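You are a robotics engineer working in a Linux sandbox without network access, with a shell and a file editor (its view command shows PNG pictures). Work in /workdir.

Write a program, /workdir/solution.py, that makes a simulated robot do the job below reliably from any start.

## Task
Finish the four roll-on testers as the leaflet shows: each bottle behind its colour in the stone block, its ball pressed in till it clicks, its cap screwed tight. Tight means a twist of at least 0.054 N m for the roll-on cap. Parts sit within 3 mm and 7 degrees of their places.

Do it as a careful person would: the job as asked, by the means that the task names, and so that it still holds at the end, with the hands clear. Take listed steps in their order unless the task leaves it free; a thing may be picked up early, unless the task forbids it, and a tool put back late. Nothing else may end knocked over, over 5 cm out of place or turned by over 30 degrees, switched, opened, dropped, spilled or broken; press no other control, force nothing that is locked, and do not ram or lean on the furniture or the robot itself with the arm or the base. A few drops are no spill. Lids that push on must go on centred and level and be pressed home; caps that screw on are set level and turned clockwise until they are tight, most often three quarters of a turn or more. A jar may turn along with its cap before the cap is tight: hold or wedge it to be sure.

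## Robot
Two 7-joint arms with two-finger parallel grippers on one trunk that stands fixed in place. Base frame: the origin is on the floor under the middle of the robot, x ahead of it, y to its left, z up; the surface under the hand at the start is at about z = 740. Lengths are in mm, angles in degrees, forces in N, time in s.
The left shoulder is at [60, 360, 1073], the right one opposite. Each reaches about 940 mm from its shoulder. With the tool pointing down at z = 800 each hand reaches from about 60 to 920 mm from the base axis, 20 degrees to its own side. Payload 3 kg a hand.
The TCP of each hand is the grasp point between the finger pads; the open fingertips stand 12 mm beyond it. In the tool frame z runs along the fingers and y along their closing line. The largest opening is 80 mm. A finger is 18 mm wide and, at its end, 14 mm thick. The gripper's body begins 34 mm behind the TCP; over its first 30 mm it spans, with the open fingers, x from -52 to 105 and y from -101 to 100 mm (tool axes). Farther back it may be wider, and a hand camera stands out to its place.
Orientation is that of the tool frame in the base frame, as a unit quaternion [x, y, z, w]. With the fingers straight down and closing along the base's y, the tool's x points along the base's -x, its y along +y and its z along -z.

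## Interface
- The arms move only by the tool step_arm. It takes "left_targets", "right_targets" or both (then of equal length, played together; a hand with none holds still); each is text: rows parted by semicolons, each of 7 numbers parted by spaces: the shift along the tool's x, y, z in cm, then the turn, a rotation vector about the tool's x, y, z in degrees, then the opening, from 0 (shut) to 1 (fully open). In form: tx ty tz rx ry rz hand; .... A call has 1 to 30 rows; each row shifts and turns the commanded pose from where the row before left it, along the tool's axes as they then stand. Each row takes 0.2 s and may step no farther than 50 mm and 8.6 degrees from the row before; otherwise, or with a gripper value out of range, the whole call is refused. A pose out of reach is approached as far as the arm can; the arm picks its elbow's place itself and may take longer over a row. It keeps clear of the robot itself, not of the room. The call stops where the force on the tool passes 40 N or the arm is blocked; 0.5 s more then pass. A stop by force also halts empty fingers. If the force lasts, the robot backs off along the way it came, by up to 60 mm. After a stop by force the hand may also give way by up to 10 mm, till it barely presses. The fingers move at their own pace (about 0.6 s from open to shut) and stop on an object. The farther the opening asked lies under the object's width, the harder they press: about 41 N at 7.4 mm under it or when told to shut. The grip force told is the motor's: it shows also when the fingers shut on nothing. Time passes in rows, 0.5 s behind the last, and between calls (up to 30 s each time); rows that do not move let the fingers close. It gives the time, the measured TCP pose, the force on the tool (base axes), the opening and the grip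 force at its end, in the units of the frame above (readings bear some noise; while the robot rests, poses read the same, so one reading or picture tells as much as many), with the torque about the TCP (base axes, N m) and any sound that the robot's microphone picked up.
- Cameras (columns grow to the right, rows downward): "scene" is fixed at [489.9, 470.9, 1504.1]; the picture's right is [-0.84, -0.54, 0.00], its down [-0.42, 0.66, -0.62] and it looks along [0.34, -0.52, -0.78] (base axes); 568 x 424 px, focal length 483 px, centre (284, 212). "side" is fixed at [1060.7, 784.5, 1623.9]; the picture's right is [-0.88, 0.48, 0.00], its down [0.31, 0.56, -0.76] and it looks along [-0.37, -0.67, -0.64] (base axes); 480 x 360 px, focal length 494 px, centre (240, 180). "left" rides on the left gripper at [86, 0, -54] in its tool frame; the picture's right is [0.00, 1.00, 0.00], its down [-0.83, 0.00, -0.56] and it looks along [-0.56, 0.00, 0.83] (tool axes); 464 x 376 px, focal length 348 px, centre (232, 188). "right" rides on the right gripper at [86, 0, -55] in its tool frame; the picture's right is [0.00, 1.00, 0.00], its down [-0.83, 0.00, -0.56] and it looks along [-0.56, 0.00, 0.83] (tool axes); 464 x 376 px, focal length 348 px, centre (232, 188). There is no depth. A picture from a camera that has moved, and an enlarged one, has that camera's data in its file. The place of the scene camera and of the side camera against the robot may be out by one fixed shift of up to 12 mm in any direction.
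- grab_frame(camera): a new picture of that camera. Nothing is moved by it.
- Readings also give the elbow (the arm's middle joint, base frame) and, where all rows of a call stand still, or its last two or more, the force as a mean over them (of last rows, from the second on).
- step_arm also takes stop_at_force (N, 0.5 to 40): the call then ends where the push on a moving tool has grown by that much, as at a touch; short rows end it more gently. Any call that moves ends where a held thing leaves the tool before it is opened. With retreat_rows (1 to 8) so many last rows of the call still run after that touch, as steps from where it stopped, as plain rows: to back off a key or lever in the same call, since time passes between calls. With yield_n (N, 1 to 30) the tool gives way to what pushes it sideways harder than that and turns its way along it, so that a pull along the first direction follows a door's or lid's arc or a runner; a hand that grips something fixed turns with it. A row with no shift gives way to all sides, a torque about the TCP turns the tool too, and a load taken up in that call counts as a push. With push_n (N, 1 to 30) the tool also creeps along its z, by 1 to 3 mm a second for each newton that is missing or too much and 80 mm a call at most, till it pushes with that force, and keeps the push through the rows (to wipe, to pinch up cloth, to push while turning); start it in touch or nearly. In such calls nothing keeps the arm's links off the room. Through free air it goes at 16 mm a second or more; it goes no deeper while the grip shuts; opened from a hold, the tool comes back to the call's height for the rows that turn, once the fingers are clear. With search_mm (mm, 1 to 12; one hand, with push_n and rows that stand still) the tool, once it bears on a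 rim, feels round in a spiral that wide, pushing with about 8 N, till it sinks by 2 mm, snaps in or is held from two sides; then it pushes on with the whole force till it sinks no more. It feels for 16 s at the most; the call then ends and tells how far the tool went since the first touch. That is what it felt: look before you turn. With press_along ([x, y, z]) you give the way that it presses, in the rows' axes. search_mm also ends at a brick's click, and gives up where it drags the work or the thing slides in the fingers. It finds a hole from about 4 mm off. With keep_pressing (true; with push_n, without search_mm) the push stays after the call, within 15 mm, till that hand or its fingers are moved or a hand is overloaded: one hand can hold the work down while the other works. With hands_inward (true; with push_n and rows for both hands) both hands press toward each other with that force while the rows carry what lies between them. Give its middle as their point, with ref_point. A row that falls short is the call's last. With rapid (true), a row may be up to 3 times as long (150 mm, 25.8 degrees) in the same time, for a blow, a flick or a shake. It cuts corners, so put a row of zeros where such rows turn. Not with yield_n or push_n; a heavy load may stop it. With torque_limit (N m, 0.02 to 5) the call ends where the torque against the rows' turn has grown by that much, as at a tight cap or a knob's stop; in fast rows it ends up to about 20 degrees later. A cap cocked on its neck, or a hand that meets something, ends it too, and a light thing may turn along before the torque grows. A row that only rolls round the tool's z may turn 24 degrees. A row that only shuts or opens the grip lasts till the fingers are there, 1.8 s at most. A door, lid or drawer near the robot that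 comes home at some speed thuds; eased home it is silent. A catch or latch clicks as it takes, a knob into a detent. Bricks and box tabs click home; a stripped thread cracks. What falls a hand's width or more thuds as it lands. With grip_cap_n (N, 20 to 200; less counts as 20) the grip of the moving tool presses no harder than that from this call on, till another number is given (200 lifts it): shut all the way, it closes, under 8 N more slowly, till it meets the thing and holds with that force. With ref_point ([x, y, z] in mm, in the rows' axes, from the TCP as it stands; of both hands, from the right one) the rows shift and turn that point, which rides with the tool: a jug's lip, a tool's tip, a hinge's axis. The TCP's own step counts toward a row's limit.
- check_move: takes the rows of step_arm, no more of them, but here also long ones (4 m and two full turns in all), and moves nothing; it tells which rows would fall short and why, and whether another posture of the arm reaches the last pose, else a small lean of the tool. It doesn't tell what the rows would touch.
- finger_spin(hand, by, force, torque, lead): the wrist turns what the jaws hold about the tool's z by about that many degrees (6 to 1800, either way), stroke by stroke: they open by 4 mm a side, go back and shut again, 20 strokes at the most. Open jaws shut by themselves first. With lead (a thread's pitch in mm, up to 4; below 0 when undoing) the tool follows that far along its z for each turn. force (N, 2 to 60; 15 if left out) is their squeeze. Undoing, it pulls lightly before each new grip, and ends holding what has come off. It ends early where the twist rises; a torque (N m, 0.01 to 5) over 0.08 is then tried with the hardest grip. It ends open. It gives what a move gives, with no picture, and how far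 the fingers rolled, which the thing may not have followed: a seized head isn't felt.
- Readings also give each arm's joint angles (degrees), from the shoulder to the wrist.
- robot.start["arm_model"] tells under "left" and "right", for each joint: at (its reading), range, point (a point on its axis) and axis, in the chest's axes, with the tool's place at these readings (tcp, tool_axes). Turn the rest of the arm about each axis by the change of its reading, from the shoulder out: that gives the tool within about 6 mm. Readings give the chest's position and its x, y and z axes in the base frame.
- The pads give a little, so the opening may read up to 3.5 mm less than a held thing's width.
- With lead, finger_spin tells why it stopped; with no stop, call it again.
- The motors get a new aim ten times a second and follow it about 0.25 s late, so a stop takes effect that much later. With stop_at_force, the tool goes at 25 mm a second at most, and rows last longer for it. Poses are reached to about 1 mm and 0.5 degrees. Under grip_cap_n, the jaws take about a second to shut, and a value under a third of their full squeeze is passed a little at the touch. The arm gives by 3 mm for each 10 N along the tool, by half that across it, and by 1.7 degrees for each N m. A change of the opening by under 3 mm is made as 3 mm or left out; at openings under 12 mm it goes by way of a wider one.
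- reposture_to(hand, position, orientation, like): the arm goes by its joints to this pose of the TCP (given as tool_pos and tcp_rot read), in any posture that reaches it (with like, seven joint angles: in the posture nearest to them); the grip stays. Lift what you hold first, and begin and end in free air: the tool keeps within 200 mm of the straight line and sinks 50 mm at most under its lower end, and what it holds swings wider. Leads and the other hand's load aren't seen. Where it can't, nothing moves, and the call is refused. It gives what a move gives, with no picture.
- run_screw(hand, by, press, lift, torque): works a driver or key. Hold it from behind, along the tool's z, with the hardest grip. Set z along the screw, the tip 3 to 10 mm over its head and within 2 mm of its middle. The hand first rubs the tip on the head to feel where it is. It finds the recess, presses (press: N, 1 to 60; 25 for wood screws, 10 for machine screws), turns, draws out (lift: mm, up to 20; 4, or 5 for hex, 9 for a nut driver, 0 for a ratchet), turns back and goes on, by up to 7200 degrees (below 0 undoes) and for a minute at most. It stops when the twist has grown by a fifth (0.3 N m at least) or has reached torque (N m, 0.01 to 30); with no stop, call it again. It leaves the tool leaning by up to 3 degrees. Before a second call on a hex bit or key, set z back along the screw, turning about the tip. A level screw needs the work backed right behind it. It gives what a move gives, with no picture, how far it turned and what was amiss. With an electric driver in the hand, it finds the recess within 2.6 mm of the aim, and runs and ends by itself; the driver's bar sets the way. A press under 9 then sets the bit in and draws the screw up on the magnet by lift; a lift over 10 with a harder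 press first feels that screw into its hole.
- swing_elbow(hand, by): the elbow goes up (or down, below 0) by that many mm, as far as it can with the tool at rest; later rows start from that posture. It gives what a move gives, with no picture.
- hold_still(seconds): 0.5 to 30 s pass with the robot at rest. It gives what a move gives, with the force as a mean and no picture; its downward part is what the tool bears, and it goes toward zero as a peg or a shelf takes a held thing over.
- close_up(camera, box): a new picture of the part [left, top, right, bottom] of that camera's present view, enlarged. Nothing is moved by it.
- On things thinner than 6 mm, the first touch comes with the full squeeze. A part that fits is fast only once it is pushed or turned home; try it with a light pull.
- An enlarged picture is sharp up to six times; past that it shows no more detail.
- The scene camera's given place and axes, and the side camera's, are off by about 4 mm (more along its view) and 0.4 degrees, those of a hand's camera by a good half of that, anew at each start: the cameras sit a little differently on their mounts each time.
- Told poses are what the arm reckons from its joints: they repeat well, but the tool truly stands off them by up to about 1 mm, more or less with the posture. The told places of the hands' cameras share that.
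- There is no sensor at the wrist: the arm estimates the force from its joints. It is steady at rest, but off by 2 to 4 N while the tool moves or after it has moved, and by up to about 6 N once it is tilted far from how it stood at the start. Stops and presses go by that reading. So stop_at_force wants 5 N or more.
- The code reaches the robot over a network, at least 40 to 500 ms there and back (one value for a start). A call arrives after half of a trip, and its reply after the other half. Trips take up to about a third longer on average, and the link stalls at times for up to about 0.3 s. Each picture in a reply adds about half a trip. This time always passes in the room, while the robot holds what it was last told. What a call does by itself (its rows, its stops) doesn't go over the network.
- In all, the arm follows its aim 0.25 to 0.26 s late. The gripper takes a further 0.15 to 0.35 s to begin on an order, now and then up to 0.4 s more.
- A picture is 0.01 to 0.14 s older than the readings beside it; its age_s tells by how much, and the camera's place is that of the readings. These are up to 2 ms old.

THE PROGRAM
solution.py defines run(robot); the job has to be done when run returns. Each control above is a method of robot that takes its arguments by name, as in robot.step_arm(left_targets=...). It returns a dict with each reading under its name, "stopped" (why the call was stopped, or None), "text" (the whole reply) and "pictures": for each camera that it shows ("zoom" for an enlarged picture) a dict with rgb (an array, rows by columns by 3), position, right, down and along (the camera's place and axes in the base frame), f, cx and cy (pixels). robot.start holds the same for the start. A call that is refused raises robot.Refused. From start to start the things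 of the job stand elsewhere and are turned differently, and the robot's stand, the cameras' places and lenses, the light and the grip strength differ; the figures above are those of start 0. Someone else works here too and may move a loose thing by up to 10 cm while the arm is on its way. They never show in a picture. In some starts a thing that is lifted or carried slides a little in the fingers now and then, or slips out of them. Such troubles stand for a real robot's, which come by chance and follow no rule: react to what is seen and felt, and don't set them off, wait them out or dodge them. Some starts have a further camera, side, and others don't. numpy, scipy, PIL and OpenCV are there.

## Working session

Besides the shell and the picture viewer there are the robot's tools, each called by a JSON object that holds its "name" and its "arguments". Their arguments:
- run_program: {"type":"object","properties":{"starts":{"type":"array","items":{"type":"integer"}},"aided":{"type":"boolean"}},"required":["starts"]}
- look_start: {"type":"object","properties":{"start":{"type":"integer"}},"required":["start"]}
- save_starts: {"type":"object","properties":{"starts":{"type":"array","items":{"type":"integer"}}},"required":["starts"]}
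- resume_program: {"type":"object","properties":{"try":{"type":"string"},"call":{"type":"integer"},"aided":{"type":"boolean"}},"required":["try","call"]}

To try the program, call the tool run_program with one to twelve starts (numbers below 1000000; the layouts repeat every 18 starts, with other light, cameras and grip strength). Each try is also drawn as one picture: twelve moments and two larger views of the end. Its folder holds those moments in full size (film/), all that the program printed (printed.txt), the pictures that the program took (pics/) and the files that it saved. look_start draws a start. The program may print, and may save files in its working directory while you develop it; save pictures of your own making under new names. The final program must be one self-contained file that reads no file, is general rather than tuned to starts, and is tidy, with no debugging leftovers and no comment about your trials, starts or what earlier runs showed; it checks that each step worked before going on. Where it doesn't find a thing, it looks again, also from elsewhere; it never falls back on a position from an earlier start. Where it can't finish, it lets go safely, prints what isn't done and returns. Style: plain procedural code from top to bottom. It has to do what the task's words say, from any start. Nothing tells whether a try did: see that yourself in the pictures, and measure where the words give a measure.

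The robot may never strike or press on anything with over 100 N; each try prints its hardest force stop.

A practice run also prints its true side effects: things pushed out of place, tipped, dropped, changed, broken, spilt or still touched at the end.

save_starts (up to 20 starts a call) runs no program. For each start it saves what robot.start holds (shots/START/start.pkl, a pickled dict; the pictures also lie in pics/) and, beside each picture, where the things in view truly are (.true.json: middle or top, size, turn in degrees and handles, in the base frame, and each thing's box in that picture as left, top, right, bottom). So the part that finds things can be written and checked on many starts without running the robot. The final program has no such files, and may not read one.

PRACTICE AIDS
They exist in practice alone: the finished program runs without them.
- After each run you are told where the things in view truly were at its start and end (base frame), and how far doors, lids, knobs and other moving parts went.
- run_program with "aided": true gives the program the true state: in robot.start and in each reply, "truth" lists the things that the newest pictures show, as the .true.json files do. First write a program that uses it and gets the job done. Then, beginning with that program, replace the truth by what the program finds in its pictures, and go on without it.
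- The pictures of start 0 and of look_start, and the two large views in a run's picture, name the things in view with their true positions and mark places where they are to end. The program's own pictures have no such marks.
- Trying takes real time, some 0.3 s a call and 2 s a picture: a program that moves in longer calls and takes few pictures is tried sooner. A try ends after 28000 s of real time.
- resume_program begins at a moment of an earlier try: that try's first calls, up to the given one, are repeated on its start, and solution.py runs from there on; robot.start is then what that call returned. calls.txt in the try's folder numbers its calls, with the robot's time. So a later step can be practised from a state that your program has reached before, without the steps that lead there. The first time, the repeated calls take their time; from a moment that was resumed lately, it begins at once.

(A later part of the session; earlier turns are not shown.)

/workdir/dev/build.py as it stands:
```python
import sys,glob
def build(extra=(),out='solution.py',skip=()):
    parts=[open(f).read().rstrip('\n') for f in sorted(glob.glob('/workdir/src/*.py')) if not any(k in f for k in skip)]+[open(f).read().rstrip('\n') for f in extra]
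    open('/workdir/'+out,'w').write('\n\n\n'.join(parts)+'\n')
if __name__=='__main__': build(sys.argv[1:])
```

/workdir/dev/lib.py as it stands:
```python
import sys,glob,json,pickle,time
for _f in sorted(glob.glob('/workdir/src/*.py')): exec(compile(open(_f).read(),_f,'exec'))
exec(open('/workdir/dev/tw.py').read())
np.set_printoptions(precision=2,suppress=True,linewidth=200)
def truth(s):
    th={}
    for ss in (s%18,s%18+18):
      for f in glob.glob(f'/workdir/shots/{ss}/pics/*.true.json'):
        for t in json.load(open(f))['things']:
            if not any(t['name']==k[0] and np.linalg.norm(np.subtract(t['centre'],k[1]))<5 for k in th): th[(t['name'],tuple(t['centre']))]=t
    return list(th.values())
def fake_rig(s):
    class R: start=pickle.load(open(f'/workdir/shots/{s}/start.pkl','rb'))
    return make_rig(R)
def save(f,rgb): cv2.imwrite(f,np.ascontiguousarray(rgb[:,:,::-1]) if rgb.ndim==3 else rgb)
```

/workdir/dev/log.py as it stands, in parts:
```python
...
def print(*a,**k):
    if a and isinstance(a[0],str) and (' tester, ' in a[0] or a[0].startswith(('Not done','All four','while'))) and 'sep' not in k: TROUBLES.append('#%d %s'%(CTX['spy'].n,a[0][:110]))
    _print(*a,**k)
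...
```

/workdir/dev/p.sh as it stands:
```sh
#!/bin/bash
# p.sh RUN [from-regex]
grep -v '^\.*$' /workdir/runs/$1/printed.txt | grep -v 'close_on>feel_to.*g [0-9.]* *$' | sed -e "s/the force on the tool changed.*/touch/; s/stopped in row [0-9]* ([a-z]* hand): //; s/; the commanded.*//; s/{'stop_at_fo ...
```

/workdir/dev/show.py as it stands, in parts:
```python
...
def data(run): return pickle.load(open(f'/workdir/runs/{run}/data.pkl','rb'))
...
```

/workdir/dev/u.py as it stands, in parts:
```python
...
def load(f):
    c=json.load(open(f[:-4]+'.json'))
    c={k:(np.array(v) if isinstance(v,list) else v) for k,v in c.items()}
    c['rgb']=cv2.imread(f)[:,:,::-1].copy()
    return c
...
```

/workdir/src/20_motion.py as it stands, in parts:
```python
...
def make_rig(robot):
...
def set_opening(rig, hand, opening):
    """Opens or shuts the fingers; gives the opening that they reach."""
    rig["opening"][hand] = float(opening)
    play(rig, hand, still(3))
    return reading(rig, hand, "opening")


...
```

```bash
cd /workdir && dev/p.sh 031_start3 '^#2[3-9][0-9] plan' 220 | head -80
```

```text
#231 plan cap right cost 5 [574.1 -91.8 764.6 120. 0. ] [505.7 11.8 834.1 15. 0. ] 
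 locate cap [577.2 -95.5 754.2 -0. 0. ] moved [ 0.6 0.6 0. -0. ] q 0.81 err [0.2 0.5 0.2] tilt 0
 upturned -0.71
 held: true-believed in tool frame [-0.8 0.2 0.2] tilt 1 believed 0
 block True [570.6 5. 767.9 3.7 0. ]
 locate purple in block [500.7 9.8 784.9 -0. 0. ] moved [-0.4 -0.7 -0. -0. ] q 0.81 err [ 0.7 0.8 -0.1] tilt 0
 release [505.5 11.1 834.1 15. -0. ]
 #241 358s put_in>feel_to r sf6 [505.7, 11.4, 839.5] F [0.1, -0.3, 0.2] g 19.7 touch
#245 arc right [497.6 7. 834.4 225. 0. ] 135.0 look 135.0
 block True [570.1 4.9 767.9 3.7 0. ]
 locate purple in block [500.9 9.6 784.9 0. 0. ] moved [ 0.3 -0.8 0. 0. ] q 0.90 err [ 0.9 0.6 -0.1] tilt 0
 cap-bottle yaw -104 bottle yaw -96.0 cap z 830.0
 STUCK 258 [498.8, 15.6, 833.0] [-2.3, -2.7, 16.4]
 STUCK 259 [497.4, 14.2, 821.6] [-0.4, 0.6, 0.3]
 STUCK 265 [497.6, 15.3, 833.1] [-1.5, -0.9, 16.0]
 STUCK 266 [498.1, 15.3, 833.0] [-1.7, -0.7, 22.4]
 STUCK 267 [498.5, 15.7, 832.8] [-2.1, -1.6, 28.7]
purple tester, cap: the cap hangs on a finger
 #271 reposture right j3 32 -> [34.2, 17.5, 6.4, 121.8, -2.9, 40.8, -92.5] 
 #276 reposture right j3 -13 -> [8.6, 18.8, 12.3, 85.8, 3.5, 96.5, 20.6] 
#290 SURVEY table 739.6 block [569.3 5.7 767.6 3.4 0. ] holder [ 679.5 -140.9 761.6 -91.7 0. ] leaflet [757.7 84.5 739.6 -95.9 0. ] missing 0 [{'bottle': 0, 'ball': 0}, {'bottle': 0, 'ball': 0}, {'bottle': 0, 'ball': 0},
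 cap[ 540 -207 750 70 -90] cap[ 618 -103 754 0 0] cap[ 495 -129 754 0 0] cap[506 -14 778 164 -90]
#291 plan cap right cost 1 [ 498.3 -125.7 764.6 45. 0. ] [504.7 12.9 834.1 15. 0. ] 
 #293 reposture right j3 -7 -> [-5.0, -35.0, 5.8, 149.2, 4.2, 65.6, -46.7] 
 #294 448s pick_up>travel>move r [504.6, -123.7, 826.7] F [1.6, 0.3, 2.2] g 34.8 the force on the tool passed its limit at 44 N (the readings are from after th 
purple tester, cap: the right arm was stopped: the force on the tool passed its limit at 44 N (the readings are from after the stop)
 #298 reposture right j3 24 -> [27.5, 5.6, 0.3, 136.9, 0.3, 36.7, -17.3] 
#315 SURVEY table 739.6 block [569.6 5.7 767.6 3.3 0. ] holder [ 679.2 -141.3 761.6 -91.8 0. ] leaflet [757.5 84.5 739.6 -95.8 0. ] missing 0 [{'bottle': 0, 'ball': 0}, {'bottle': 0, 'ball': 0}, {'bottle': 0, 'ball': 0},
 cap[ 588 -223 750 68 -90] cap[ 495 -129 754 0 0] cap[ 512 -233 750 99 -90] cap[ 618 -103 754 0 0]
#316 plan cap right cost 1 [ 500.1 -129.2 764.6 0. 0. ] [505.1 11.6 834.1 0. 0. ] 
 #318 reposture right j3 -20 -> [-5.2, -34.9, 6.0, 149.2, 3.9, 65.3, -47.1] 
 locate cap [ 495.3 -129.4 754.2 0. -0. ] moved [ 0.2 -0.1 0. 0. ] q 0.79 err [ 0.3 -0.4 0.2] tilt 0
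 upturned -0.59
 #322 484s pick_up>close_on>feel_to r sf8 [501.3, -128.6, 772.1] F [2.3, 0.6, 1.1] g 34.5 touch
purple tester, cap: the fingers met something on the way to the cap
 #326 reposture right j3 28 -> [27.6, 5.0, 0.2, 137.4, -0.3, 37.7, 28.0] 
 #337 reposture left j3 -9 -> [-5.2, -34.6, 6.1, 148.6, 3.7, 66.1, -47.1] 
 #342 reposture left j3 23 -> [18.6, 18.2, -0.1, 86.0, 7.3, 96.6, 17.8] 
#347 SURVEY table 739.6 block [569.7 5.5 767.6 3.5 0. ] holder [ 679.6 -141.7 761.6 -91.8 0. ] leaflet [757.8 84.2 739.6 -95.8 0. ] missing 0 [{'bottle': 0, 'ball': 0}, {'bottle': 0, 'ball': 0}, {'bottle': 0, 'ball': 0},
 cap[ 495 -129 754 0 0] cap[ 587 -223 750 69 -90] cap[ 512 -232 750 99 -90] cap[ 619 -103 754 0 0]
#348 plan cap right cost 1 [ 499.2 -131.8 764.6 -30. 0. ] [505.2 11.3 834.1 0. 0. ] 
 #350 reposture right j3 -19 -> [-5.4, -34.7, 6.2, 148.9, 4.3, 66.0, -47.1] 
 locate cap [ 495.4 -129.3 754.2 -0. -0. ] moved [ 0.6 0. 0. -0. ] q 0.77 err [ 0.4 -0.3 0.2] tilt 0
 upturned -0.33
 upturned -0.82
 #355 525s pick_up>close_on>feel_to r sf8 [499.7, -132.3, 767.6] F [0.2, -0.3, 0.9] g 35.1 touch
 #359 reposture right j3 31 -> [21.1, 9.8, 6.0, 138.5, -1.5, 31.5, 58.3] 
 held: true-believed in tool frame [-0.7 0.1 -2.7] tilt 0 believed 0
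 SLID [-0.9 -0. -1.9] 0.013885335158357036 err [-0.2 -0.1 0.8] tilt 0
 block True [570.4 5.2 767.9 3.6 0. ]
 locate purple in block [500.9 10.9 784.9 0. 0. ] moved [0. 0. 0. 0.] q 0.00 err [-45.1 -2.1 -0.1] tilt 0
purple tester, cap: the bottle is not where it was seen
 held: true-believed in tool frame [-0.2 0.4 -1.9] tilt 0 believed 0
 #366 540s lay_aside>set_down>feel_to r sf5 [509.7, 208.7, 769.1] F [-0.8, 0.2, 0.3] g 19.7 touch
 #381 reposture left j3 -16 -> [-5.7, -34.7, 6.4, 148.8, 4.4, 65.8, -47.4] 
 #386 reposture left j3 24 -> [18.8, 18.2, -0.2, 86.2, 7.3, 96.4, 18.3] 
#391 SURVEY table 739.6 block [569.6 5.3 767.6 3.3 0. ] holder [ 679.6 -141.5 761.6 -91.9 0. ] leaflet [757.5 84. 739.6 -95.8 0. ] missing 0 [{'bottle': 0, 'ball': 0}, {'bottle': 0, 'ball': 0}, {'bottle': 0, 'ball': 0}, 
 cap[ 588 -223 750 69 -90] cap[ 513 -233 750 99 -90] cap[504 206 754 0 0] cap[ 618 -103 754 0 0]
#392 plan cap right cost 3 [614.8 -99.2 764.6 135. 0. ] [495.3 12.7 834.1 165. 0. ] 
 #394 reposture right j3 -10 -> [-5.1, -34.8, 5.9, 149.0, 4.0, 65.6, -47.1] 
 locate cap [ 619.1 -102.5 754.2 -0. 0. ] moved [ 0.8 0.2 0. -0. ] q 0.76 err [0.1 0.5 0.2] tilt 0
 upturned -0.70
 held: true-believed in tool frame [ 1. -0. 0.3] tilt 1 believed -0
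 block True [570. 5. 767.7 3.6 -0. ]
 locate purple in block [500.5 10.6 784.7 0. 0. ] moved [0. 0. 0. 0.] q 0.00 err [-45.5 -2.4 -0.3] tilt 0
purple tester, cap: the bottle is not where it was seen
 #405 reposture right j3 28 -> [37.7, 16.0, 2.8, 122.0, -0.9, 41.9, -123.8] 
 held: true-believed in tool frame [ 0.4 -0.5 1.2] tilt 0 believed -0
 #409 594s lay_aside>set_down>feel_to r sf5 [625.8, 178.1, 764.3] F [1.9, 1.1, -0.4] g 20.3 touch
 #418 reposture right j3 -27 -> [2.7, 18.7, 19.2, 86.5, 2.0, 96.2, 22.0] 
 #426 reposture left j3 -16 -> [-5.7, -34.8, 6.4, 149.0, 4.3, 65.6, -47.2] 
 #431 reposture left j3 24 -> [19.2, 18.0, -0.6, 86.3, 7.0, 96.4, 18.3] 
#436 SURVEY table 739.6 block [569.7 5.6 767.6 3.4 0. ] holder [ 679.8 -141.6 761.6 -91.6 0. ] leaflet [757.6 84.4 739.6 -95.8 0. ] missing 0 [{'bottle': 0, 'ball': 0}, {'bottle': 0, 'ball': 0}, {'bottle': 0, 'ball': 0},
 cap[ 588 -223 750 68 -90] cap[ 513 -233 750 99 -90] cap[504 206 754 0 0] cap[629 181 754 0 0]
#437 plan cap left cost 0 [633.8 179.8 764.6 -15. 0. ] [551. 12.9 834.1 -15. 0. ] 
 #439 reposture left j3 -16 -> [-4.7, -35.3, 5.8, 149.4, 3.7, 65.3, -46.4] 
 locate cap [627.7 180.7 754.2 -0. -0. ] moved [-1.2 -0.4 0. -0. ] q 0.86 err [-1.3 -0.3 0.2] tilt 0
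 upturned -0.69
 held: true-believed in tool frame [1.9 0.5 0.8] tilt 0 believed 0
 block True [568.2 5.4 768. 3.4 0. ]
```

View /workdir/runs/031_start3/film.png

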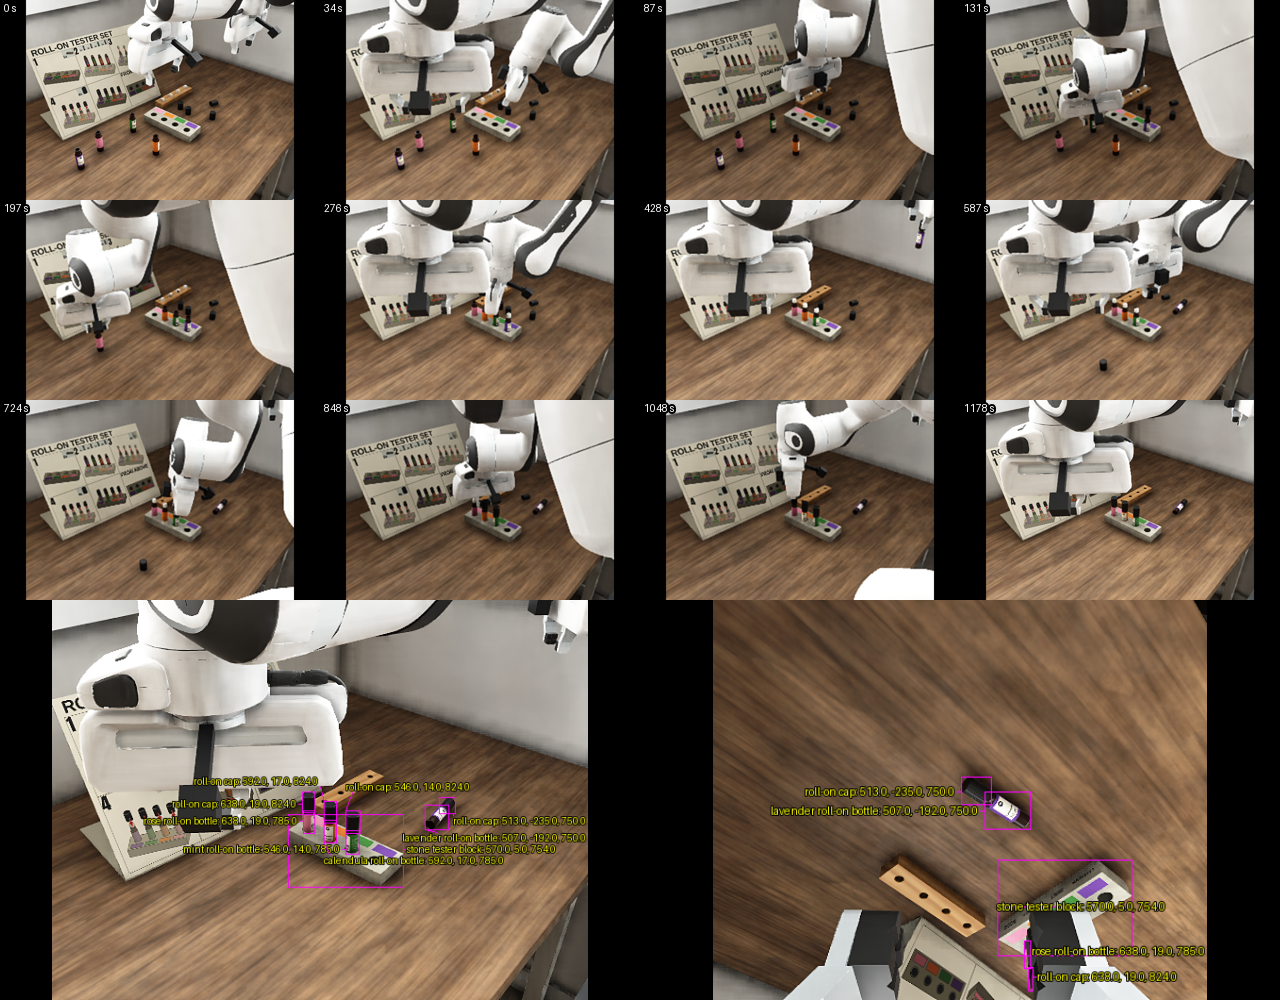

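```bash
cd /workdir && for s in 0 1 3 6; do echo "== $s"; dev/p.sh 031_start$s . 200 | grep -E 'STUCK|arc |tester,|elbow min|cap-bottle|tap ' ; done
```

```text
== 0
#245 arc right [810. -47.8 834.9 45. 16. ] -45.0 look 15.0
 cap-bottle yaw -23 bottle yaw -126.0 cap z 830.0
 cap-bottle yaw 32 bottle yaw 178.0 cap z 824.0
 cap-bottle yaw -23 bottle yaw 107.0 cap z 824.0
 cap-bottle yaw -23 bottle yaw -21.0 cap z 824.0
 tap cap rise -0.4 tilt 16.0 true z [810.0, -47.0, 824.0]
#342 arc right [765.6 -34.6 835.2 30. 8. ] -60.0 look -60.0
 cap-bottle yaw 124 bottle yaw 121.0 cap z 830.0
 cap-bottle yaw 150 bottle yaw 95.0 cap z 824.0
 cap-bottle yaw 124 bottle yaw -9.0 cap z 824.0
 cap-bottle yaw 124 bottle yaw -134.0 cap z 824.0
 tap cap rise -0.1 tilt 8.0 true z [765.0, -34.0, 824.0]
orange tester, cap: the cap is not where it was seen
#503 arc left [721.7 -21.4 835.1 30. 8. ] -60.0 look -60.0
 cap-bottle yaw -90 bottle yaw -44.0 cap z 830.0
 cap-bottle yaw -56 bottle yaw -78.0 cap z 824.0
 cap-bottle yaw -89 bottle yaw -175.0 cap z 824.0
 tap cap rise -0.3 tilt 8.0 true z [722.0, -21.0, 824.0]
#604 arc right [672.9 -10.7 835.5 210. 0. ] 120.0 look 120.0
 cap-bottle yaw -142 bottle yaw -84.0 cap z 830.0
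 cap-bottle yaw -113 bottle yaw -114.0 cap z 824.0
 cap-bottle yaw -142 bottle yaw 142.0 cap z 824.0
 cap-bottle yaw -143 bottle yaw 9.0 cap z 824.0
 tap cap rise -0.4 tilt 0.0 true z [678.0, -7.0, 824.0]
elbow min y (-425.0, 25)
#436 orange tester, cap: the cap is not where it was seen
== 1
#255 arc left [573.6 -28.1 834.9 -60. 0. ] -165.0 look -165.0
 cap-bottle yaw 51 bottle yaw -177.0 cap z 830.0
 cap-bottle yaw 82 bottle yaw 153.0 cap z 824.0
 cap-bottle yaw 52 bottle yaw 57.0 cap z 824.0
 tap cap rise 0.1 tilt 0.0 true z [571.0, -24.0, 824.0]
#338 arc right [589.2 22.2 834.7 105. 0. ] 30.0 look 30.0
 cap-bottle yaw 80 bottle yaw 156.0 cap z 830.0
 cap-bottle yaw 117 bottle yaw 125.0 cap z 824.0
 cap-bottle yaw 81 bottle yaw 39.0 cap z 824.0
 cap-bottle yaw 81 bottle yaw -76.0 cap z 824.0
 tap cap rise 0.2 tilt 0.0 true z [590.0, 17.0, 824.0]
#464 arc left [610.4 58.6 834.5 -75. 8. ] -150.0 look -150.0
 cap-bottle yaw 80 bottle yaw 41.0 cap z 830.0
 cap-bottle yaw 119 bottle yaw 1.0 cap z 824.0
 cap-bottle yaw 80 bottle yaw -75.0 cap z 824.0
 cap-bottle yaw 80 bottle yaw 176.0 cap z 824.0
 tap cap rise -0.1 tilt 8.0 true z [610.0, 60.0, 824.0]
#611 arc right [627.3 106. 834.9 120. 0. ] 15.0 look 15.0
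 cap-bottle yaw 165 bottle yaw -51.0 cap z 830.0
 cap-bottle yaw -168 bottle yaw -79.0 cap z 824.0
 cap-bottle yaw 165 bottle yaw -172.0 cap z 824.0
 tap cap rise 0.2 tilt 0.0 true z [630.0, 101.0, 824.0]
elbow min y (-395.1, 21)
== 3
#245 arc right [497.6 7. 834.4 225. 0. ] 135.0 look 135.0
 cap-bottle yaw -104 bottle yaw -96.0 cap z 830.0
 STUCK 258 [498.8, 15.6, 833.0] [-2.3, -2.7, 16.4]
 STUCK 259 [497.4, 14.2, 821.6] [-0.4, 0.6, 0.3]
 STUCK 265 [497.6, 15.3, 833.1] [-1.5, -0.9, 16.0]
 STUCK 266 [498.1, 15.3, 833.0] [-1.7, -0.7, 22.4]
 STUCK 267 [498.5, 15.7, 832.8] [-2.1, -1.6, 28.7]
purple tester, cap: the cap hangs on a finger
purple tester, cap: the right arm was stopped: the force on the tool passed its limit at 44 N (the readings are from after the stop)
purple tester, cap: the fingers met something on the way to the cap
purple tester, cap: the bottle is not where it was seen
purple tester, cap: the bottle is not where it was seen
#455 arc left [544.6 14.1 834.5 45. 8. ] -45.0 look -45.0
 cap-bottle yaw 94 bottle yaw -87.0 cap z 830.0
 cap-bottle yaw 118 bottle yaw -110.0 cap z 824.0
 cap-bottle yaw 94 bottle yaw 145.0 cap z 824.0
 tap cap rise 0.3 tilt 8.0 true z [546.0, 14.0, 824.0]
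#541 arc left [594.5 20. 834. 45. 0. ] -30.0 look -30.0
 cap-bottle yaw 1 bottle yaw -28.0 cap z 830.0
 cap-bottle yaw 35 bottle yaw -62.0 cap z 824.0
 cap-bottle yaw 1 bottle yaw -158.0 cap z 824.0
 tap cap rise 0.6 tilt 0.0 true z [592.0, 17.0, 824.0]
#657 arc left [640.2 22.9 834.1 45. 0. ] -45.0 look -45.0
 cap-bottle yaw 68 bottle yaw 69.0 cap z 830.0
 STUCK 672 [639.4, 16.6, 822.3] [0.2, -0.2, -1.5]
 cap-bottle yaw 90 bottle yaw 49.0 cap z 824.0
 cap-bottle yaw 68 bottle yaw -59.0 cap z 824.0
 tap cap rise 0.3 tilt 0.0 true z [638.0, 19.0, 824.0]
elbow min y (-438.1, 317)
#294 purple tester, cap: the right arm was stopped: the force on the tool passed it
#322 purple tester, cap: the fingers met something on the way to the cap
#361 purple tester, cap: the bottle is not where it was seen
#402 purple tester, cap: the bottle is not where it was seen
== 6
#249 arc right [566.7 94.4 834.4 165. 0. ] 60.0 look 60.0
 cap-bottle yaw 92 bottle yaw 178.0 cap z 830.0
 STUCK 262 [574.7, 99.6, 833.5] [-2.0, 1.0, 15.3]
 STUCK 263 [574.1, 98.2, 828.9] [-0.3, 0.9, 2.3]
 cap-bottle yaw 114 bottle yaw 160.0 cap z 824.0
 cap-bottle yaw 92 bottle yaw 53.0 cap z 824.0
 tap cap rise 0.6 tilt 0.0 true z [571.0, 94.0, 824.0]
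#332 arc right [589. 50.8 834.6 150. 8. ] 75.0 look 75.0
 cap-bottle yaw 98 bottle yaw -138.0 cap z 830.0
 cap-bottle yaw 129 bottle yaw -167.0 cap z 824.0
 cap-bottle yaw 98 bottle yaw 106.0 cap z 824.0
 cap-bottle yaw 97 bottle yaw -11.0 cap z 824.0
 tap cap rise 0.2 tilt 8.0 true z [589.0, 51.0, 824.0]
#468 arc left [610.7 5.9 834.6 -30. 0. ] -105.0 look -105.0
 cap-bottle yaw -93 bottle yaw -67.0 cap z 830.0
 cap-bottle yaw -63 bottle yaw -98.0 cap z 824.0
 STUCK 535 [607.5, 2.6, 828.9] [0.5, 1.8, 9.2]
 STUCK 536 [606.5, 3.6, 820.9] [-0.4, 0.8, 1.8]
 cap-bottle yaw -94 bottle yaw -180.0 cap z 824.0
 tap cap rise -0.0 tilt 0.0 true z [607.0, 9.0, 824.0]
#579 arc left [629.7 -35.8 834.6 -15. 0. ] -120.0 look -120.0
 cap-bottle yaw -67 bottle yaw -38.0 cap z 830.0
 cap-bottle yaw -33 bottle yaw -71.0 cap z 824.0
 cap-bottle yaw -68 bottle yaw -156.0 cap z 824.0
 tap cap rise 0.2 tilt 0.0 true z [625.0, -34.0, 824.0]
elbow min y (-482.0, 566)
```

```bash
cd /workdir && sed -n 240,272p runs/031_start3/calls.txt | cut -c1-330; ls dev; cat dev/x4.py
```

```text
240 355.4 s step_arm
241 357.5 s step_arm
242 359.4 s step_arm
243 360.3 s step_arm
244 361.4 s step_arm
245 363.2 s check_move
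246 367.3 s step_arm
247 367.5 s grab_frame
248 371.0 s step_arm
249 372.9 s step_arm
250 374.6 s step_arm
251 377.7 s step_arm
252 380.0 s step_arm
253 383.5 s step_arm
254 384.4 s step_arm
255 386.1 s step_arm
256 389.1 s step_arm
257 391.4 s step_arm
258 392.9 s step_arm
259 394.4 s step_arm
260 397.9 s step_arm
261 398.8 s step_arm
262 400.4 s step_arm
263 403.5 s step_arm
264 405.8 s step_arm
265 407.3 s step_arm
266 408.8 s step_arm
267 410.3 s step_arm
268 411.6 s step_arm
269 411.8 s check_move
270 413.4 s step_arm
271 415.0 s reposture_to
272 419.5 s step_arm
base.py
build.py
cal0.py
d1.py
d2.py
e1.py
e2.py
e3.py
e4.py
e5.py
e6.py
ed.py
lib.py
log.py
mont.py
p.sh
show.py
stat.py
summ.py
t.py
t_cls.py
t_exam.py
t_load.py
t_load2.py
t_loc.py
t_plan.py
t_prof.py
t_rib.py
t_sur.py
t_v.py
tw.py
u.py
x1.py
x2.py
x3.py
x4.py
np.set_printoptions(precision=0,suppress=True,linewidth=200)
def run(robot):
    rig=make_rig(robot); h='right'
    move(rig,'left',[np.array([420,350,1060,-45,0.])],tolerance=5)
    a=np.array([486.7,-294.8,930,1.8,-40]); b=np.array([642,-103,930,105,50.])
    for limit in (-1000,-400):
        move(rig,h,[a+UP*100,a],tolerance=5)
        path=between(a,[b],45,8)
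        print('limit',limit)
        for k in range(0,len(path),2):
            st=play(rig,h,rows_along(rig,h,path[k:k+2]))
            print(tool_pose(rig,h),'elbow',reading(rig,h,'elbow'),reading(rig,h,'joint angles'),st or '')
            if reading(rig,h,'elbow')[1]<-450 and limit==-1000: break
            if reading(rig,h,'elbow')[1]<limit:
                t=rig['reply']['clock']; rig['reply']=robot.swing_elbow(hand=h,by=100); print('   swing',reading(rig,h,'elbow'),reading(rig,h,'joint angles'),rig['reply']['clock']-t,rig['reply']['text'][:80])
        move(rig,h,[a],tolerance=5); print('back',reading(rig,h,'elbow'))
    print('-'*2400)
```

```bash
cd /workdir && cat dev/x2.py dev/x3.py; ls runs | tail -30; for r in 024 025 026 027 028; do echo == $r; ls -d runs/${r}_*; grep -v '^-*$' runs/${r}_*/printed.txt | cut -c1-150 | head -30; done
```

```text
np.set_printoptions(precision=1,suppress=True,linewidth=200)
def run(robot):
    rig=make_rig(robot); h='right'; rig['opening'][h]=35.
    def tr(tag):
        r=robot.grab_frame(camera=h); near=lambda n:[t for t in r['truth'] if n in t['name'] and np.hypot(t['centre'][0]-548,t['centre'][1]-15)<30][0]
        c,b=near('roll-on cap'),near('mint roll')
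        print(tag,tool_pose(rig,h),reading(rig,h,'ft_force'),'cap',c['centre'],c['yaw'],c['tilt'],'bottle',b['centre'],b['yaw'])
    tr('start'); play(rig,h,still(3)); tr('wait'); play(rig,h,still(10)); tr('wait')
    for k in range(6):
        play(rig,h,rows_up(rig,h,-2,2)); tr('down')
    for k in range(4):
        play(rig,h,rows_up(rig,h,4,2)); tr('up')
    print('-'*2400)
np.set_printoptions(precision=3,suppress=True,linewidth=200)
def run(robot):
    rig=make_rig(robot); h='right'; rig['opening'][h]=35.
    axis=np.array([502.6,11.4,835.3])
    def at(yaw,dx=5.5):
        return np.array([*(axis+dx*np.array([np.cos(np.radians(yaw)),np.sin(np.radians(yaw)),0])),yaw,0])
    move(rig,h,[at(45)+UP*50])
    for p,lim in [(3,0.03),(3,0.054),(20,0.03),(20,0.054),(20,0.07),(20,0.09),(20,0.12),(12,0.054),(28,0.09),(28,0.12),(28,0.16)]:
        grasp=at(45)
        move(rig,h,[grasp+UP*6],tolerance=2.5)
        feel_to(rig,h,grasp,8); rig['opening'][h]=0; play(rig,h,still(3))
        play(rig,h,still(6),push_n=p,press_along=downward(rig,h),keep_pressing=True); start=tool_pose(rig,h); T0=reading(rig,h,'torque')
        rows=rows_along(rig,h,[at(45-3*k)+start-grasp for k in range(1,11)])
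        st=play(rig,h,rows,push_n=p,press_along=downward(rig,h),torque_limit=lim)
        print(p,lim,'turned %.1f'%(start[3]-tool_pose(rig,h)[3]),'T',T0,reading(rig,h,'torque'),'F',reading(rig,h,'ft_force'),(st or '')[:150])
        play(rig,h,still(5),push_n=1.5,press_along=downward(rig,h)); 
        set_opening(rig,h,35)
    print('-'*2400)
013_start1
013_start20
013_start4
014_start9
015_start9
016_start9
017_start14
017_start9
018_start14
019_start14
020_start0
020_start1
020_start12
020_start3
020_start6
020_start8
021_start3
022_start3
023_start3
024_start3
025_start3
026_start3
027_start3
028_start3
029_start3
030_start6
031_start0
031_start1
031_start3
031_start6
== 024
runs/024_start3
0 7 g 19.7 40 [-1.   1.3  8.8] dz -1.0 cap -71 bottle -3 rel -68 at [548.0, 14.0, 829.0] tilt 0
1 7 g 19.7 40 [1.6 1.2 7.1] dz -1.2 cap -72 bottle -1 rel -139 at [551.0, 19.0, 830.0] tilt 5
STUCK
strokes 1
== 025
runs/025_start3
start [547.3  13.8 834.8 -27.1  -0.7] [ 2.   0.3 -0.3] cap [551.0, 19.0, 830.0] 43.0 5 bottle [549.0, 16.0, 786.0] -94.0
down [547.6  13.8 832.8 -27.1  -0.7] [1.4 1.6 1.1] cap [549.0, 14.0, 829.0] 44.0 0 bottle [549.0, 14.0, 785.0] -94.0
down [547.4  13.9 830.5 -27.1  -0.7] [2.1 1.4 1.2] cap [549.0, 14.0, 829.0] 44.0 0 bottle [549.0, 14.0, 785.0] -94.0
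down [547.3  13.9 828.6 -27.1  -0.7] [2.2 1.7 1.7] cap [549.0, 14.0, 829.0] 44.0 0 bottle [549.0, 14.0, 785.0] -94.0
down [547.2  13.8 826.5 -27.1  -0.7] [1.8 1.6 1.4] cap [549.0, 14.0, 829.0] 44.0 0 bottle [549.0, 14.0, 785.0] -94.0
down [547.4  13.9 824.8 -27.1  -0.7] [2.4 1.3 2.3] cap [549.0, 14.0, 829.0] 44.0 0 bottle [549.0, 14.0, 785.0] -94.0
down [547.4  14.  822.7 -27.1  -0.7] [1.1 0.2 2.2] cap [549.0, 14.0, 829.0] 44.0 0 bottle [549.0, 14.0, 785.0] -94.0
up [547.3  13.9 827.  -27.1  -0.7] [ 1.3 -0.4  0.1] cap [549.0, 14.0, 829.0] 44.0 0 bottle [549.0, 14.0, 785.0] -94.0
up [547.4  14.1 830.8 -27.1  -0.7] [ 1.6  0.1 -1.1] cap [549.0, 14.0, 829.0] 44.0 0 bottle [549.0, 14.0, 785.0] -94.0
up [547.2  13.9 834.4 -27.1  -0.7] [ 0.3  0.5 -2.3] cap [549.0, 14.0, 829.0] 44.0 0 bottle [549.0, 14.0, 785.0] -94.0
up [547.2  14.1 838.7 -27.1  -0.7] [ 1.6  0.2 -2.6] cap [549.0, 14.0, 829.0] 44.0 0 bottle [549.0, 14.0, 785.0] -94.0
== 026
runs/026_start3
0 7 g 19.7 40 [0.3 1.2 5.6] dz -1.0 cap -71 bottle 0 rel -71 at [548.0, 14.0, 829.0] tilt 0
1 7 g 19.7 40 [1.3 1.2 6.4] dz -0.7 cap -71 bottle -3 rel -139 at [551.0, 19.0, 829.0] tilt 5
   STUCK -> cap 0 bottle 0 rel -139 at [551.0, 20.0, 829.0] tilt 5
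STILL STUCK
strokes 1 stuck 1
== 027
runs/027_start3
start [547.4  14.2 834.1 -27.2   0. ] [1.3 1.  7.5] cap [551.0, 20.0, 829.0] 44.0 5 bottle [550.0, 16.0, 785.0] -93.0
wait [547.4  14.2 834.1 -27.2   0. ] [1.3 1.  7.4] cap [551.0, 20.0, 829.0] 44.0 5 bottle [550.0, 16.0, 785.0] -93.0
wait [547.4  14.2 834.1 -27.2   0. ] [1.4 1.  7.4] cap [551.0, 20.0, 829.0] 44.0 5 bottle [550.0, 16.0, 785.0] -93.0
down [547.9  14.9 833.9 -27.1  -0. ] [ 0.7  0.9 10.7] cap [551.0, 20.0, 829.0] 44.0 6 bottle [550.0, 16.0, 785.0] -93.0
down [548.2  15.3 833.7 -27.2   0.1] [ 0.8  0.7 12.9] cap [552.0, 21.0, 829.0] 44.0 6 bottle [550.0, 16.0, 785.0] -92.0
down [548.6  15.7 833.3 -27.1   0.1] [ 1.   0.8 15.9] cap [552.0, 21.0, 829.0] 44.0 7 bottle [550.0, 16.0, 785.0] -92.0
down [545.7  13.  822.5 -27.2  -0.3] [ 0.2  0.3 -2.7] cap [548.0, 12.0, 829.0] 45.0 1 bottle [548.0, 13.0, 785.0] -91.0
down [546.7  13.9 820.  -27.2  -0.2] [-0.4  1.7 -0.1] cap [549.0, 14.0, 829.0] 45.0 0 bottle [549.0, 14.0, 785.0] -91.0
down [546.9  14.  818.9 -27.2  -0.2] [-0.3  1.4  0.4] cap [549.0, 14.0, 829.0] 45.0 0 bottle [549.0, 14.0, 785.0] -91.0
up [546.7  13.7 822.  -27.2  -0.2] [ 0.2  1.5 -1.2] cap [549.0, 14.0, 829.0] 45.0 0 bottle [549.0, 14.0, 785.0] -91.0
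up [547.   13.9 826.2 -27.2  -0.2] [-0.5  0.2 -1.4] cap [549.0, 14.0, 829.0] 45.0 0 bottle [549.0, 14.0, 785.0] -91.0
up [547.   13.9 830.  -27.2  -0.2] [ 0.7  0.6 -0.7] cap [549.0, 14.0, 829.0] 45.0 0 bottle [549.0, 14.0, 785.0] -91.0
up [546.7  13.8 834.8 -27.2  -0.2] [ 0.4  0.6 -0.1] cap [549.0, 14.0, 829.0] 45.0 0 bottle [549.0, 14.0, 785.0] -91.0
== 028
runs/028_start3
0 7 5.5 0 g 19.7 41 [-0.1  3.   7.4] dz -1.0 cap -71 bottle -1 rel -70 at [548.0, 14.0, 829.0] tilt 0
1 7 5.5 0 g 19.7 40 [0.9 1.6 7.3] dz -0.6 cap -73 bottle -3 rel -140 at [549.0, 14.0, 829.0] tilt 0
2 7 5.5 0 g 19.4 40 [ 1.9 -3.7  7.4] dz -0.5 cap -71 bottle -1 rel -210 at [549.0, 14.0, 828.0] tilt 0
3 7 5.5 0 g 20.0 40 [ 0.3 -0.1  3.5] dz -0.8 cap -72 bottle -1 rel -281 at [548.0, 14.0, 828.0] tilt 0
4 7 5.5 0 g 19.7 40 [ 1.9 -0.1  6.1] dz -0.6 cap -72 bottle -3 rel -350 at [548.0, 14.0, 827.0] tilt 0
5 7 5.5 0 g 19.7 40 [0.3 1.4 5.2] dz -0.5 cap -72 bottle -3 rel -419 at [549.0, 14.0, 826.0] tilt 0
6 7 5.5 0 g 19.7 40 [0.5 0.5 7.2] dz -0.7 cap -72 bottle -3 rel -488 at [549.0, 14.0, 826.0] tilt 0
7 7 5.5 0 g 19.7 40 [ 0.1 -0.2  5.7] dz -0.6 cap -72 bottle -2 rel -558 at [548.0, 14.0, 825.0] tilt 0
8 7 5.5 0 g 19.7 40 [-0.4  1.3  6. ] dz -0.8 cap -72 bottle -2 rel -628 at [548.0, 14.0, 825.0] tilt 0
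9 7 5.5 0 g 19.7 40 [0.2 0.  7. ] dz -0.9 cap -71 bottle -3 rel -696 at [548.0, 14.0, 824.0] tilt 0
10 7 5.5 0 g 19.7 40 [2.5 1.  5.6] dz -0.3 cap -72 bottle -67 rel -701 at [548.0, 14.0, 824.0] tilt 0
11 20 5.5 0 g 19.7 40 [ 2.2 -2.  18.8] dz -0.7 cap -68 bottle -49 rel -720 at [549.0, 14.0, 824.0] tilt 0
12 20 5.5 0 g 19.7 41 [-0.1 -4.  18.6] dz -0.4 cap -73 bottle -73 rel -720 at [548.0, 14.0, 824.0] tilt 0
13 20 5.5 0 g 19.7 40 [ 0.4 -3.2 17.6] dz -0.3 cap -70 bottle -70 rel -720 at [549.0, 14.0, 824.0] tilt 0
14 20 5.5 0 g 19.7 40 [-1.1 -3.5 20.2] dz -0.3 cap -73 bottle -74 rel -719 at [548.0, 14.0, 824.0] tilt 0
15 20 5.5 0 g 19.7 40 [ 0.6 -2.5 19.9] dz -0.3 cap -73 bottle -72 rel -720 at [548.0, 14.0, 824.0] tilt 0
16 20 5.5 0 g 19.7 40 [ 0.  -3.5 19. ] dz -0.5 cap -71 bottle -71 rel -720 at [548.0, 14.0, 824.0] tilt 0
17 20 5.5 0 g 19.7 40 [-0.3 -1.3 20.2] dz -0.6 cap -73 bottle -73 rel -720 at [548.0, 14.0, 824.0] tilt 0
18 20 5.5 0 g 19.7 40 [ 0.9 -4.  19.8] dz -0.7 cap -71 bottle -72 rel -719 at [549.0, 14.0, 824.0] tilt 0
19 20 5.5 0 g 19.7 40 [-1.1 -2.3 19. ] dz -0.5 cap -74 bottle -73 rel -720 at [549.0, 14.0, 824.0] tilt 0
20 20 5.5 0 g 19.7 40 [-0.5 -3.1 18.2] dz -0.6 cap -71 bottle -71 rel -720 at [549.0, 14.0, 824.0] tilt 0
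21 20 5.5 0 g 19.7 40 [-1.7 -3.6 22.4] dz -0.3 cap -72 bottle -72 rel -720 at [548.0, 14.0, 824.0] tilt 0
22 20 5.5 0 g 19.7 40 [-1.3 -2.7 19.2] dz -0.3 cap -71 bottle -71 rel -720 at [548.0, 14.0, 824.0] tilt 0
23 20 5.5 0 g 19.7 40 [-0.4 -0.6 19.6] dz -0.6 cap -71 bottle -71 rel -720 at [549.0, 14.0, 824.0] tilt 0
24 20 5.5 0 g 20.0 40 [ 0.7 -0.8 18.7] dz -0.4 cap -74 bottle -74 rel -720 at [549.0, 14.0, 824.0] tilt 0
25 20 5.5 0 g 19.7 40 [-0.5 -1.5 19.1] dz -0.4 cap -72 bottle -72 rel -720 at [548.0, 14.0, 824.0] tilt 0
26 20 5.5 0 g 19.7 41 [ 0.4 -2.7 19. ] dz -0.3 cap -72 bottle -72 rel -720 at [548.0, 14.0, 824.0] tilt 0
27 20 5.5 0 g 19.7 40 [-0.6 -1.9 19.7] dz -0.6 cap -71 bottle -71 rel -720 at [548.0, 14.0, 824.0] tilt 0
28 20 5.5 0 g 19.7 40 [ 1.2 -3.2 20.9] dz -0.7 cap -70 bottle -70 rel -720 at [549.0, 14.0, 824.0] tilt 0
29 20 5.5 0 g 20.0 40 [-0.4 -0.3 19.9] dz -0.5 cap -72 bottle -72 rel -720 at [548.0, 14.0, 824.0] tilt 0
```

```bash
cd /workdir && cat dev/show.py dev/t_v.py; python3 - <<'E'
import pickle,numpy as np
from PIL import Image
d=pickle.load(open('runs/031_start3/data.pkl','rb'))['log']
L=[e for e in d if 268<e['n']<292 and e['hand']=='right']
for e in L:
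    print(e['n'],e['tool'].round(1),e['opening'],[ (t['name'],t['centre'],t['yaw'],t['tilt']) for t in e['truth'] if ('cap' in t['name'] or 'lave' in t['name']) and t['centre'][2]>850])
Image.fromarray(L[0]['pic']['rgb']).resize((928,752),Image.LANCZOS).save('view/a.png')
E
```

```text
from lib import *
def mont(ims,cols,f='/workdir/view/a.png',scale=1):
    h=max(i.shape[0] for i in ims); w=max(i.shape[1] for i in ims); rows=-(-len(ims)//cols)
    M=np.zeros((rows*h,cols*w,3),np.uint8)
    for k,i in enumerate(ims): M[k//cols*h:k//cols*h+i.shape[0],k%cols*w:k%cols*w+i.shape[1]]=i
    if scale!=1: M=cv2.resize(M,None,fx=scale,fy=scale,interpolation=cv2.INTER_AREA if scale<1 else cv2.INTER_CUBIC)
    save(f,M)
def data(run): return pickle.load(open(f'/workdir/runs/{run}/data.pkl','rb'))
if __name__=='__main__':
    d=data(sys.argv[1]); tags=sys.argv[2].split(',')
    mont([e['pic']['rgb'] for e in d['log'] if e['tag'] in tags],int(sys.argv[3]),scale=float(sys.argv[4]))
def view_of(e): return make_view(e['pic'],e['mount'],None if e['zoom'] else e['tint'],e['tool'],e['opening'])
def overlay(view,things,floor=0,scale=2,crop=None):
    im=cv2.resize(view['rgb'].clip(0,255).astype(np.uint8),None,fx=scale,fy=scale,interpolation=cv2.INTER_CUBIC)
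    im=(255*(im/255.)**0.7).astype(np.uint8)
    for k,t in enumerate(things):
        try: _,px,_=visible_outline(view,t,floor)
        except Trouble: continue
        for p in px: cv2.circle(im,tuple(int(c) for c in p*scale),1,[(0,255,0),(255,0,0),(0,200,255)][k%3],-1)
    if crop:
        c=(project(view,things[0]['pose'][:3])*scale).astype(int); h=int(crop*scale)
        im=cv2.copyMakeBorder(im,h,h,h,h,0)[max(c[1],0):max(c[1],0)+2*h,max(c[0],0):max(c[0],0)+2*h]
    return im
from show import *
ims=[]
for a in sys.argv[1:]:
    run,n=a.split(':'); 
    for e in data(run)['log']:
        if e['n']==int(n):
            v=view_of(e); tcp=backed_off(e['tool'],-40); B=min(e['world']['loose'],key=lambda b:apart(b['pose'],tcp))
            s=(348/v['focal'])*3.5
            raw=cv2.resize(e['pic']['rgb'],None,fx=s,fy=s,interpolation=cv2.INTER_CUBIC); c=(project(v,B['pose'][:3])*s).astype(int); raw=cv2.copyMakeBorder(raw,190,190,190,190,0)[c[1]:c[1]+380,c[0]:c[0]+380]
            ims.append((255*(raw/255.)**0.55).astype(np.uint8))
mont(ims,4)
273 [ 600.4 -148.9 1079.8    0.   -21.9] 79.8 [('lavender roll-on bottle', [576.0, -121.0, 1037.0], 114.0, 24), ('roll-on cap', [593.0, -119.0, 1076.0], 111.0, 24)]
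278 [ 4.607e+02 -1.899e+02  1.080e+03  1.000e-01 -2.000e-01] 79.8 [('lavender roll-on bottle', [454.0, -161.0, 1031.0], 116.0, 3), ('roll-on cap', [455.0, -160.0, 1074.0], 112.0, 3)]
281 [ 4.1920e+02 -3.4980e+02  1.0593e+03  4.4800e+01  3.0000e-01] 79.8 [('lavender roll-on bottle', [394.0, -334.0, 1011.0], 160.0, 2), ('roll-on cap', [395.0, -332.0, 1053.0], 157.0, 2)]
```

View /workdir/view/a.png

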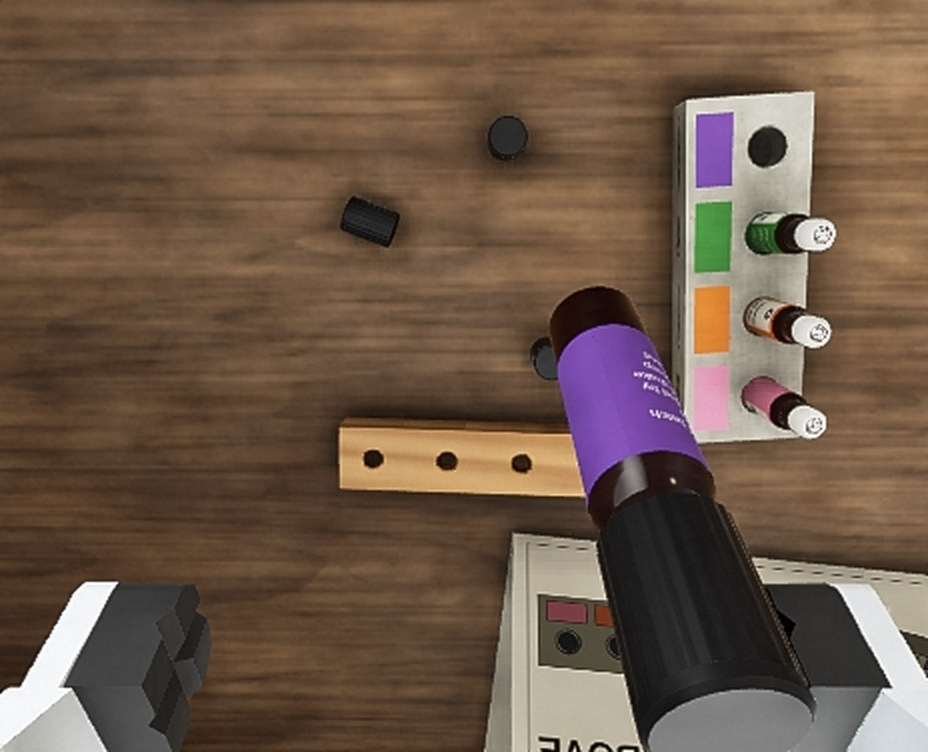

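```bash
cd /workdir && cat dev/x1.py; cat > dev/x5.py <<'E'
def run(robot):
    from PIL import Image
    rig=make_rig(robot)
    for k,(op,box) in enumerate([(80,[20,280,130,376]),(80,[334,280,444,376]),(20,[170,280,294,376])]):
        set_opening(rig,'right',op)
        p=robot.close_up(camera='right',box=box)['pictures']['zoom']['rgb']
        Image.fromarray((255*(p/255.)**0.5).astype(np.uint8)).save('pad%d.png'%k)
    print('-'*2400)
E
python3 dev/build.py dev/x5.py
```

```text
np.set_printoptions(precision=1,suppress=True,linewidth=200)
def run(robot):
    rig=make_rig(robot); h='right'; rig['opening'][h]=35.
    S=dict(rel=0,last=None)
    def tr():
        r=robot.grab_frame(camera=h); near=lambda n:[t for t in r['truth'] if n in t['name'] and np.hypot(t['centre'][0]-548,t['centre'][1]-15)<20][0]
        c,b=near('roll-on cap'),near('mint roll'); now=np.array([c['yaw'],b['yaw']])
        d=wrap(now-S['last']) if S['last'] is not None else now*0; S['last']=now; S['rel']+=d[0]-d[1]; S['tilt']=c['tilt']
        return 'cap %d bottle %d rel %d at %s tilt %d'%(*d,S['rel'],c['centre'],c['tilt'])
    axis=np.array([548,14.7,835.3]); tr()
    def at(yaw,dx,tilt,off):
        return np.array([*(axis+off+dx*np.array([np.cos(np.radians(yaw)),np.sin(np.radians(yaw)),0])),yaw,tilt])
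    move(rig,h,[backed_off(at(45,0,0,0),30)])
    rng=np.random.default_rng(0); count={}
    for n,(p,dx,tilt) in enumerate([(7,5.5,0)]*11+[(20,5.5,0)]*50+[(20,0,12)]*50+[(20,0,0)]*50):
        off=np.array([*rng.uniform(-1,1,2),0]); grasp=at(45,dx,tilt,off)
        move(rig,h,[grasp+UP*6],tolerance=2.5)
        feel_to(rig,h,grasp,8); rig['opening'][h]=0; play(rig,h,still(3)); start=tool_pose(rig,h); g=reading(rig,h,'opening'),reading(rig,h,'grasp_force')
        rows=rows_along(rig,h,[at(45-8*k,dx,tilt,off)+start-grasp for k in range(1,10)])
        play(rig,h,rows,push_n=p,press_along=downward(rig,h)); F=reading(rig,h,'ft_force'); dz=tool_pose(rig,h)[2]-start[2]
        play(rig,h,still(5),push_n=1.5,press_along=downward(rig,h)); 
        set_opening(rig,h,35); print(n,p,dx,tilt,'g %.1f %.0f'%g,F,'dz %.1f'%dz,tr())
        if S['tilt']>=3:
            count[dx,tilt]=count.get((dx,tilt),0)+1
            for k in range(8):
                play(rig,h,rows_up(rig,h,-2,2)); print('   STUCK ->',tool_pose(rig,h),reading(rig,h,'ft_force'),tr())
                if S['tilt']<3: break
            else: print('STILL STUCK'); break
    print('-'*2400); print('strokes',n,'stuck',count)
```

{"name": "run_program", "arguments": {"starts": [3], "aided": true}}

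```text
start 3: the program ran to its end; ended at 6 s after 6 calls; force stops 0; side effects: none; picture: runs/032_start3/film.png
truly, at the start (base frame, mm): stone tester block middle [572.0, 5.0, 754.0], turned 4.0 degrees; lavender roll-on bottle middle [638.0, 323.0, 775.0], turned -96.0 degrees; mint roll-on bottle middle [650.0, 110.0, 775.0], turned -90.0 degrees; calendula roll-on bottle middle [520.0, 137.0, 775.0], turned -43.0 degrees; rose roll-on bottle middle [658.0, 240.0, 775.0], turned 67.0 degrees; roller ball middle [683.0, -74.0, 765.0], turned -92.0 degrees; roll-on cap middle [619.0, -103.0, 754.0], turned -68.0 degrees; roller ball middle [682.0, -119.0, 765.0], turned -92.0 degrees; roll-on cap middle [577.0, -96.0, 754.0], turned -96.0 degrees; roller ball middle [681.0, -164.0, 765.0], turned -92.0 degrees; roll-on cap middle [495.0, -130.0, 754.0], turned -100.0 degrees; roller ball middle [679.0, -209.0, 765.0], turned -92.0 degrees; roll-on cap middle [540.0, -208.0, 750.0], turned -110.0 degrees; roller ball holder middle [681.0, -141.0, 751.0], turned -92.0 degrees; roll-on tester leaflet middle [853.0, 77.0, 873.0], turned -96.0 degrees
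truly, at the end (base frame, mm): stone tester block middle [572.0, 5.0, 754.0], turned 4.0 degrees; lavender roll-on bottle middle [638.0, 323.0, 775.0], turned -96.0 degrees; mint roll-on bottle middle [650.0, 110.0, 775.0], turned -90.0 degrees; calendula roll-on bottle middle [520.0, 137.0, 775.0], turned -43.0 degrees; rose roll-on bottle middle [658.0, 240.0, 775.0], turned 67.0 degrees; roller ball middle [683.0, -74.0, 765.0], turned -92.0 degrees; roll-on cap middle [619.0, -103.0, 754.0], turned -68.0 degrees; roller ball middle [682.0, -119.0, 765.0], turned -92.0 degrees; roll-on cap middle [577.0, -96.0, 754.0], turned -96.0 degrees; roller ball middle [681.0, -164.0, 765.0], turned -92.0 degrees; roll-on cap middle [495.0, -130.0, 754.0], turned -100.0 degrees; roller ball middle [679.0, -209.0, 765.0], turned -92.0 degrees; roll-on cap middle [540.0, -208.0, 750.0], turned -110.0 degrees; roller ball holder middle [681.0, -141.0, 751.0], turned -92.0 degrees; roll-on tester leaflet middle [853.0, 77.0, 873.0], turned -96.0 degrees
----------------------------------------------------------------------------------------------------------------------------------------------------------------------------------------------------------------------------------------------------------------------------------------------------------------------------------------------------------------------------------------------------------------------------------------------------------------------------------------------------------------------------------------------------------------------------------------------------------------------------------------------------------------------------------------------------------------------------------------------------------------------------------------------------------------------------------------------------------------------------------------------------------------------------------------------------------------------------------------------------------------------------------------------------------------------------------------------------------------------------------------------------------------------------------------------------------------------------------------------------------------------------------------------------------------------------------------------------------------------------------------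--------------------------------------------------------------------------------------------------------------------------------------------------------------------------------------------------------------------------------------------------------------------------------------------------------------------------------------------------------------------------------------------------------------------------------------------------------------------------------------------------------------------------------------------------------------------------------------------------------------------------------------------------------------------------------------------------------------------------------------------------------------------------------------------------------------------------------------------------------------------------------------------------------------------------------------------------------------------------------------------------------------------------------------------------------------------------------------------------------
```

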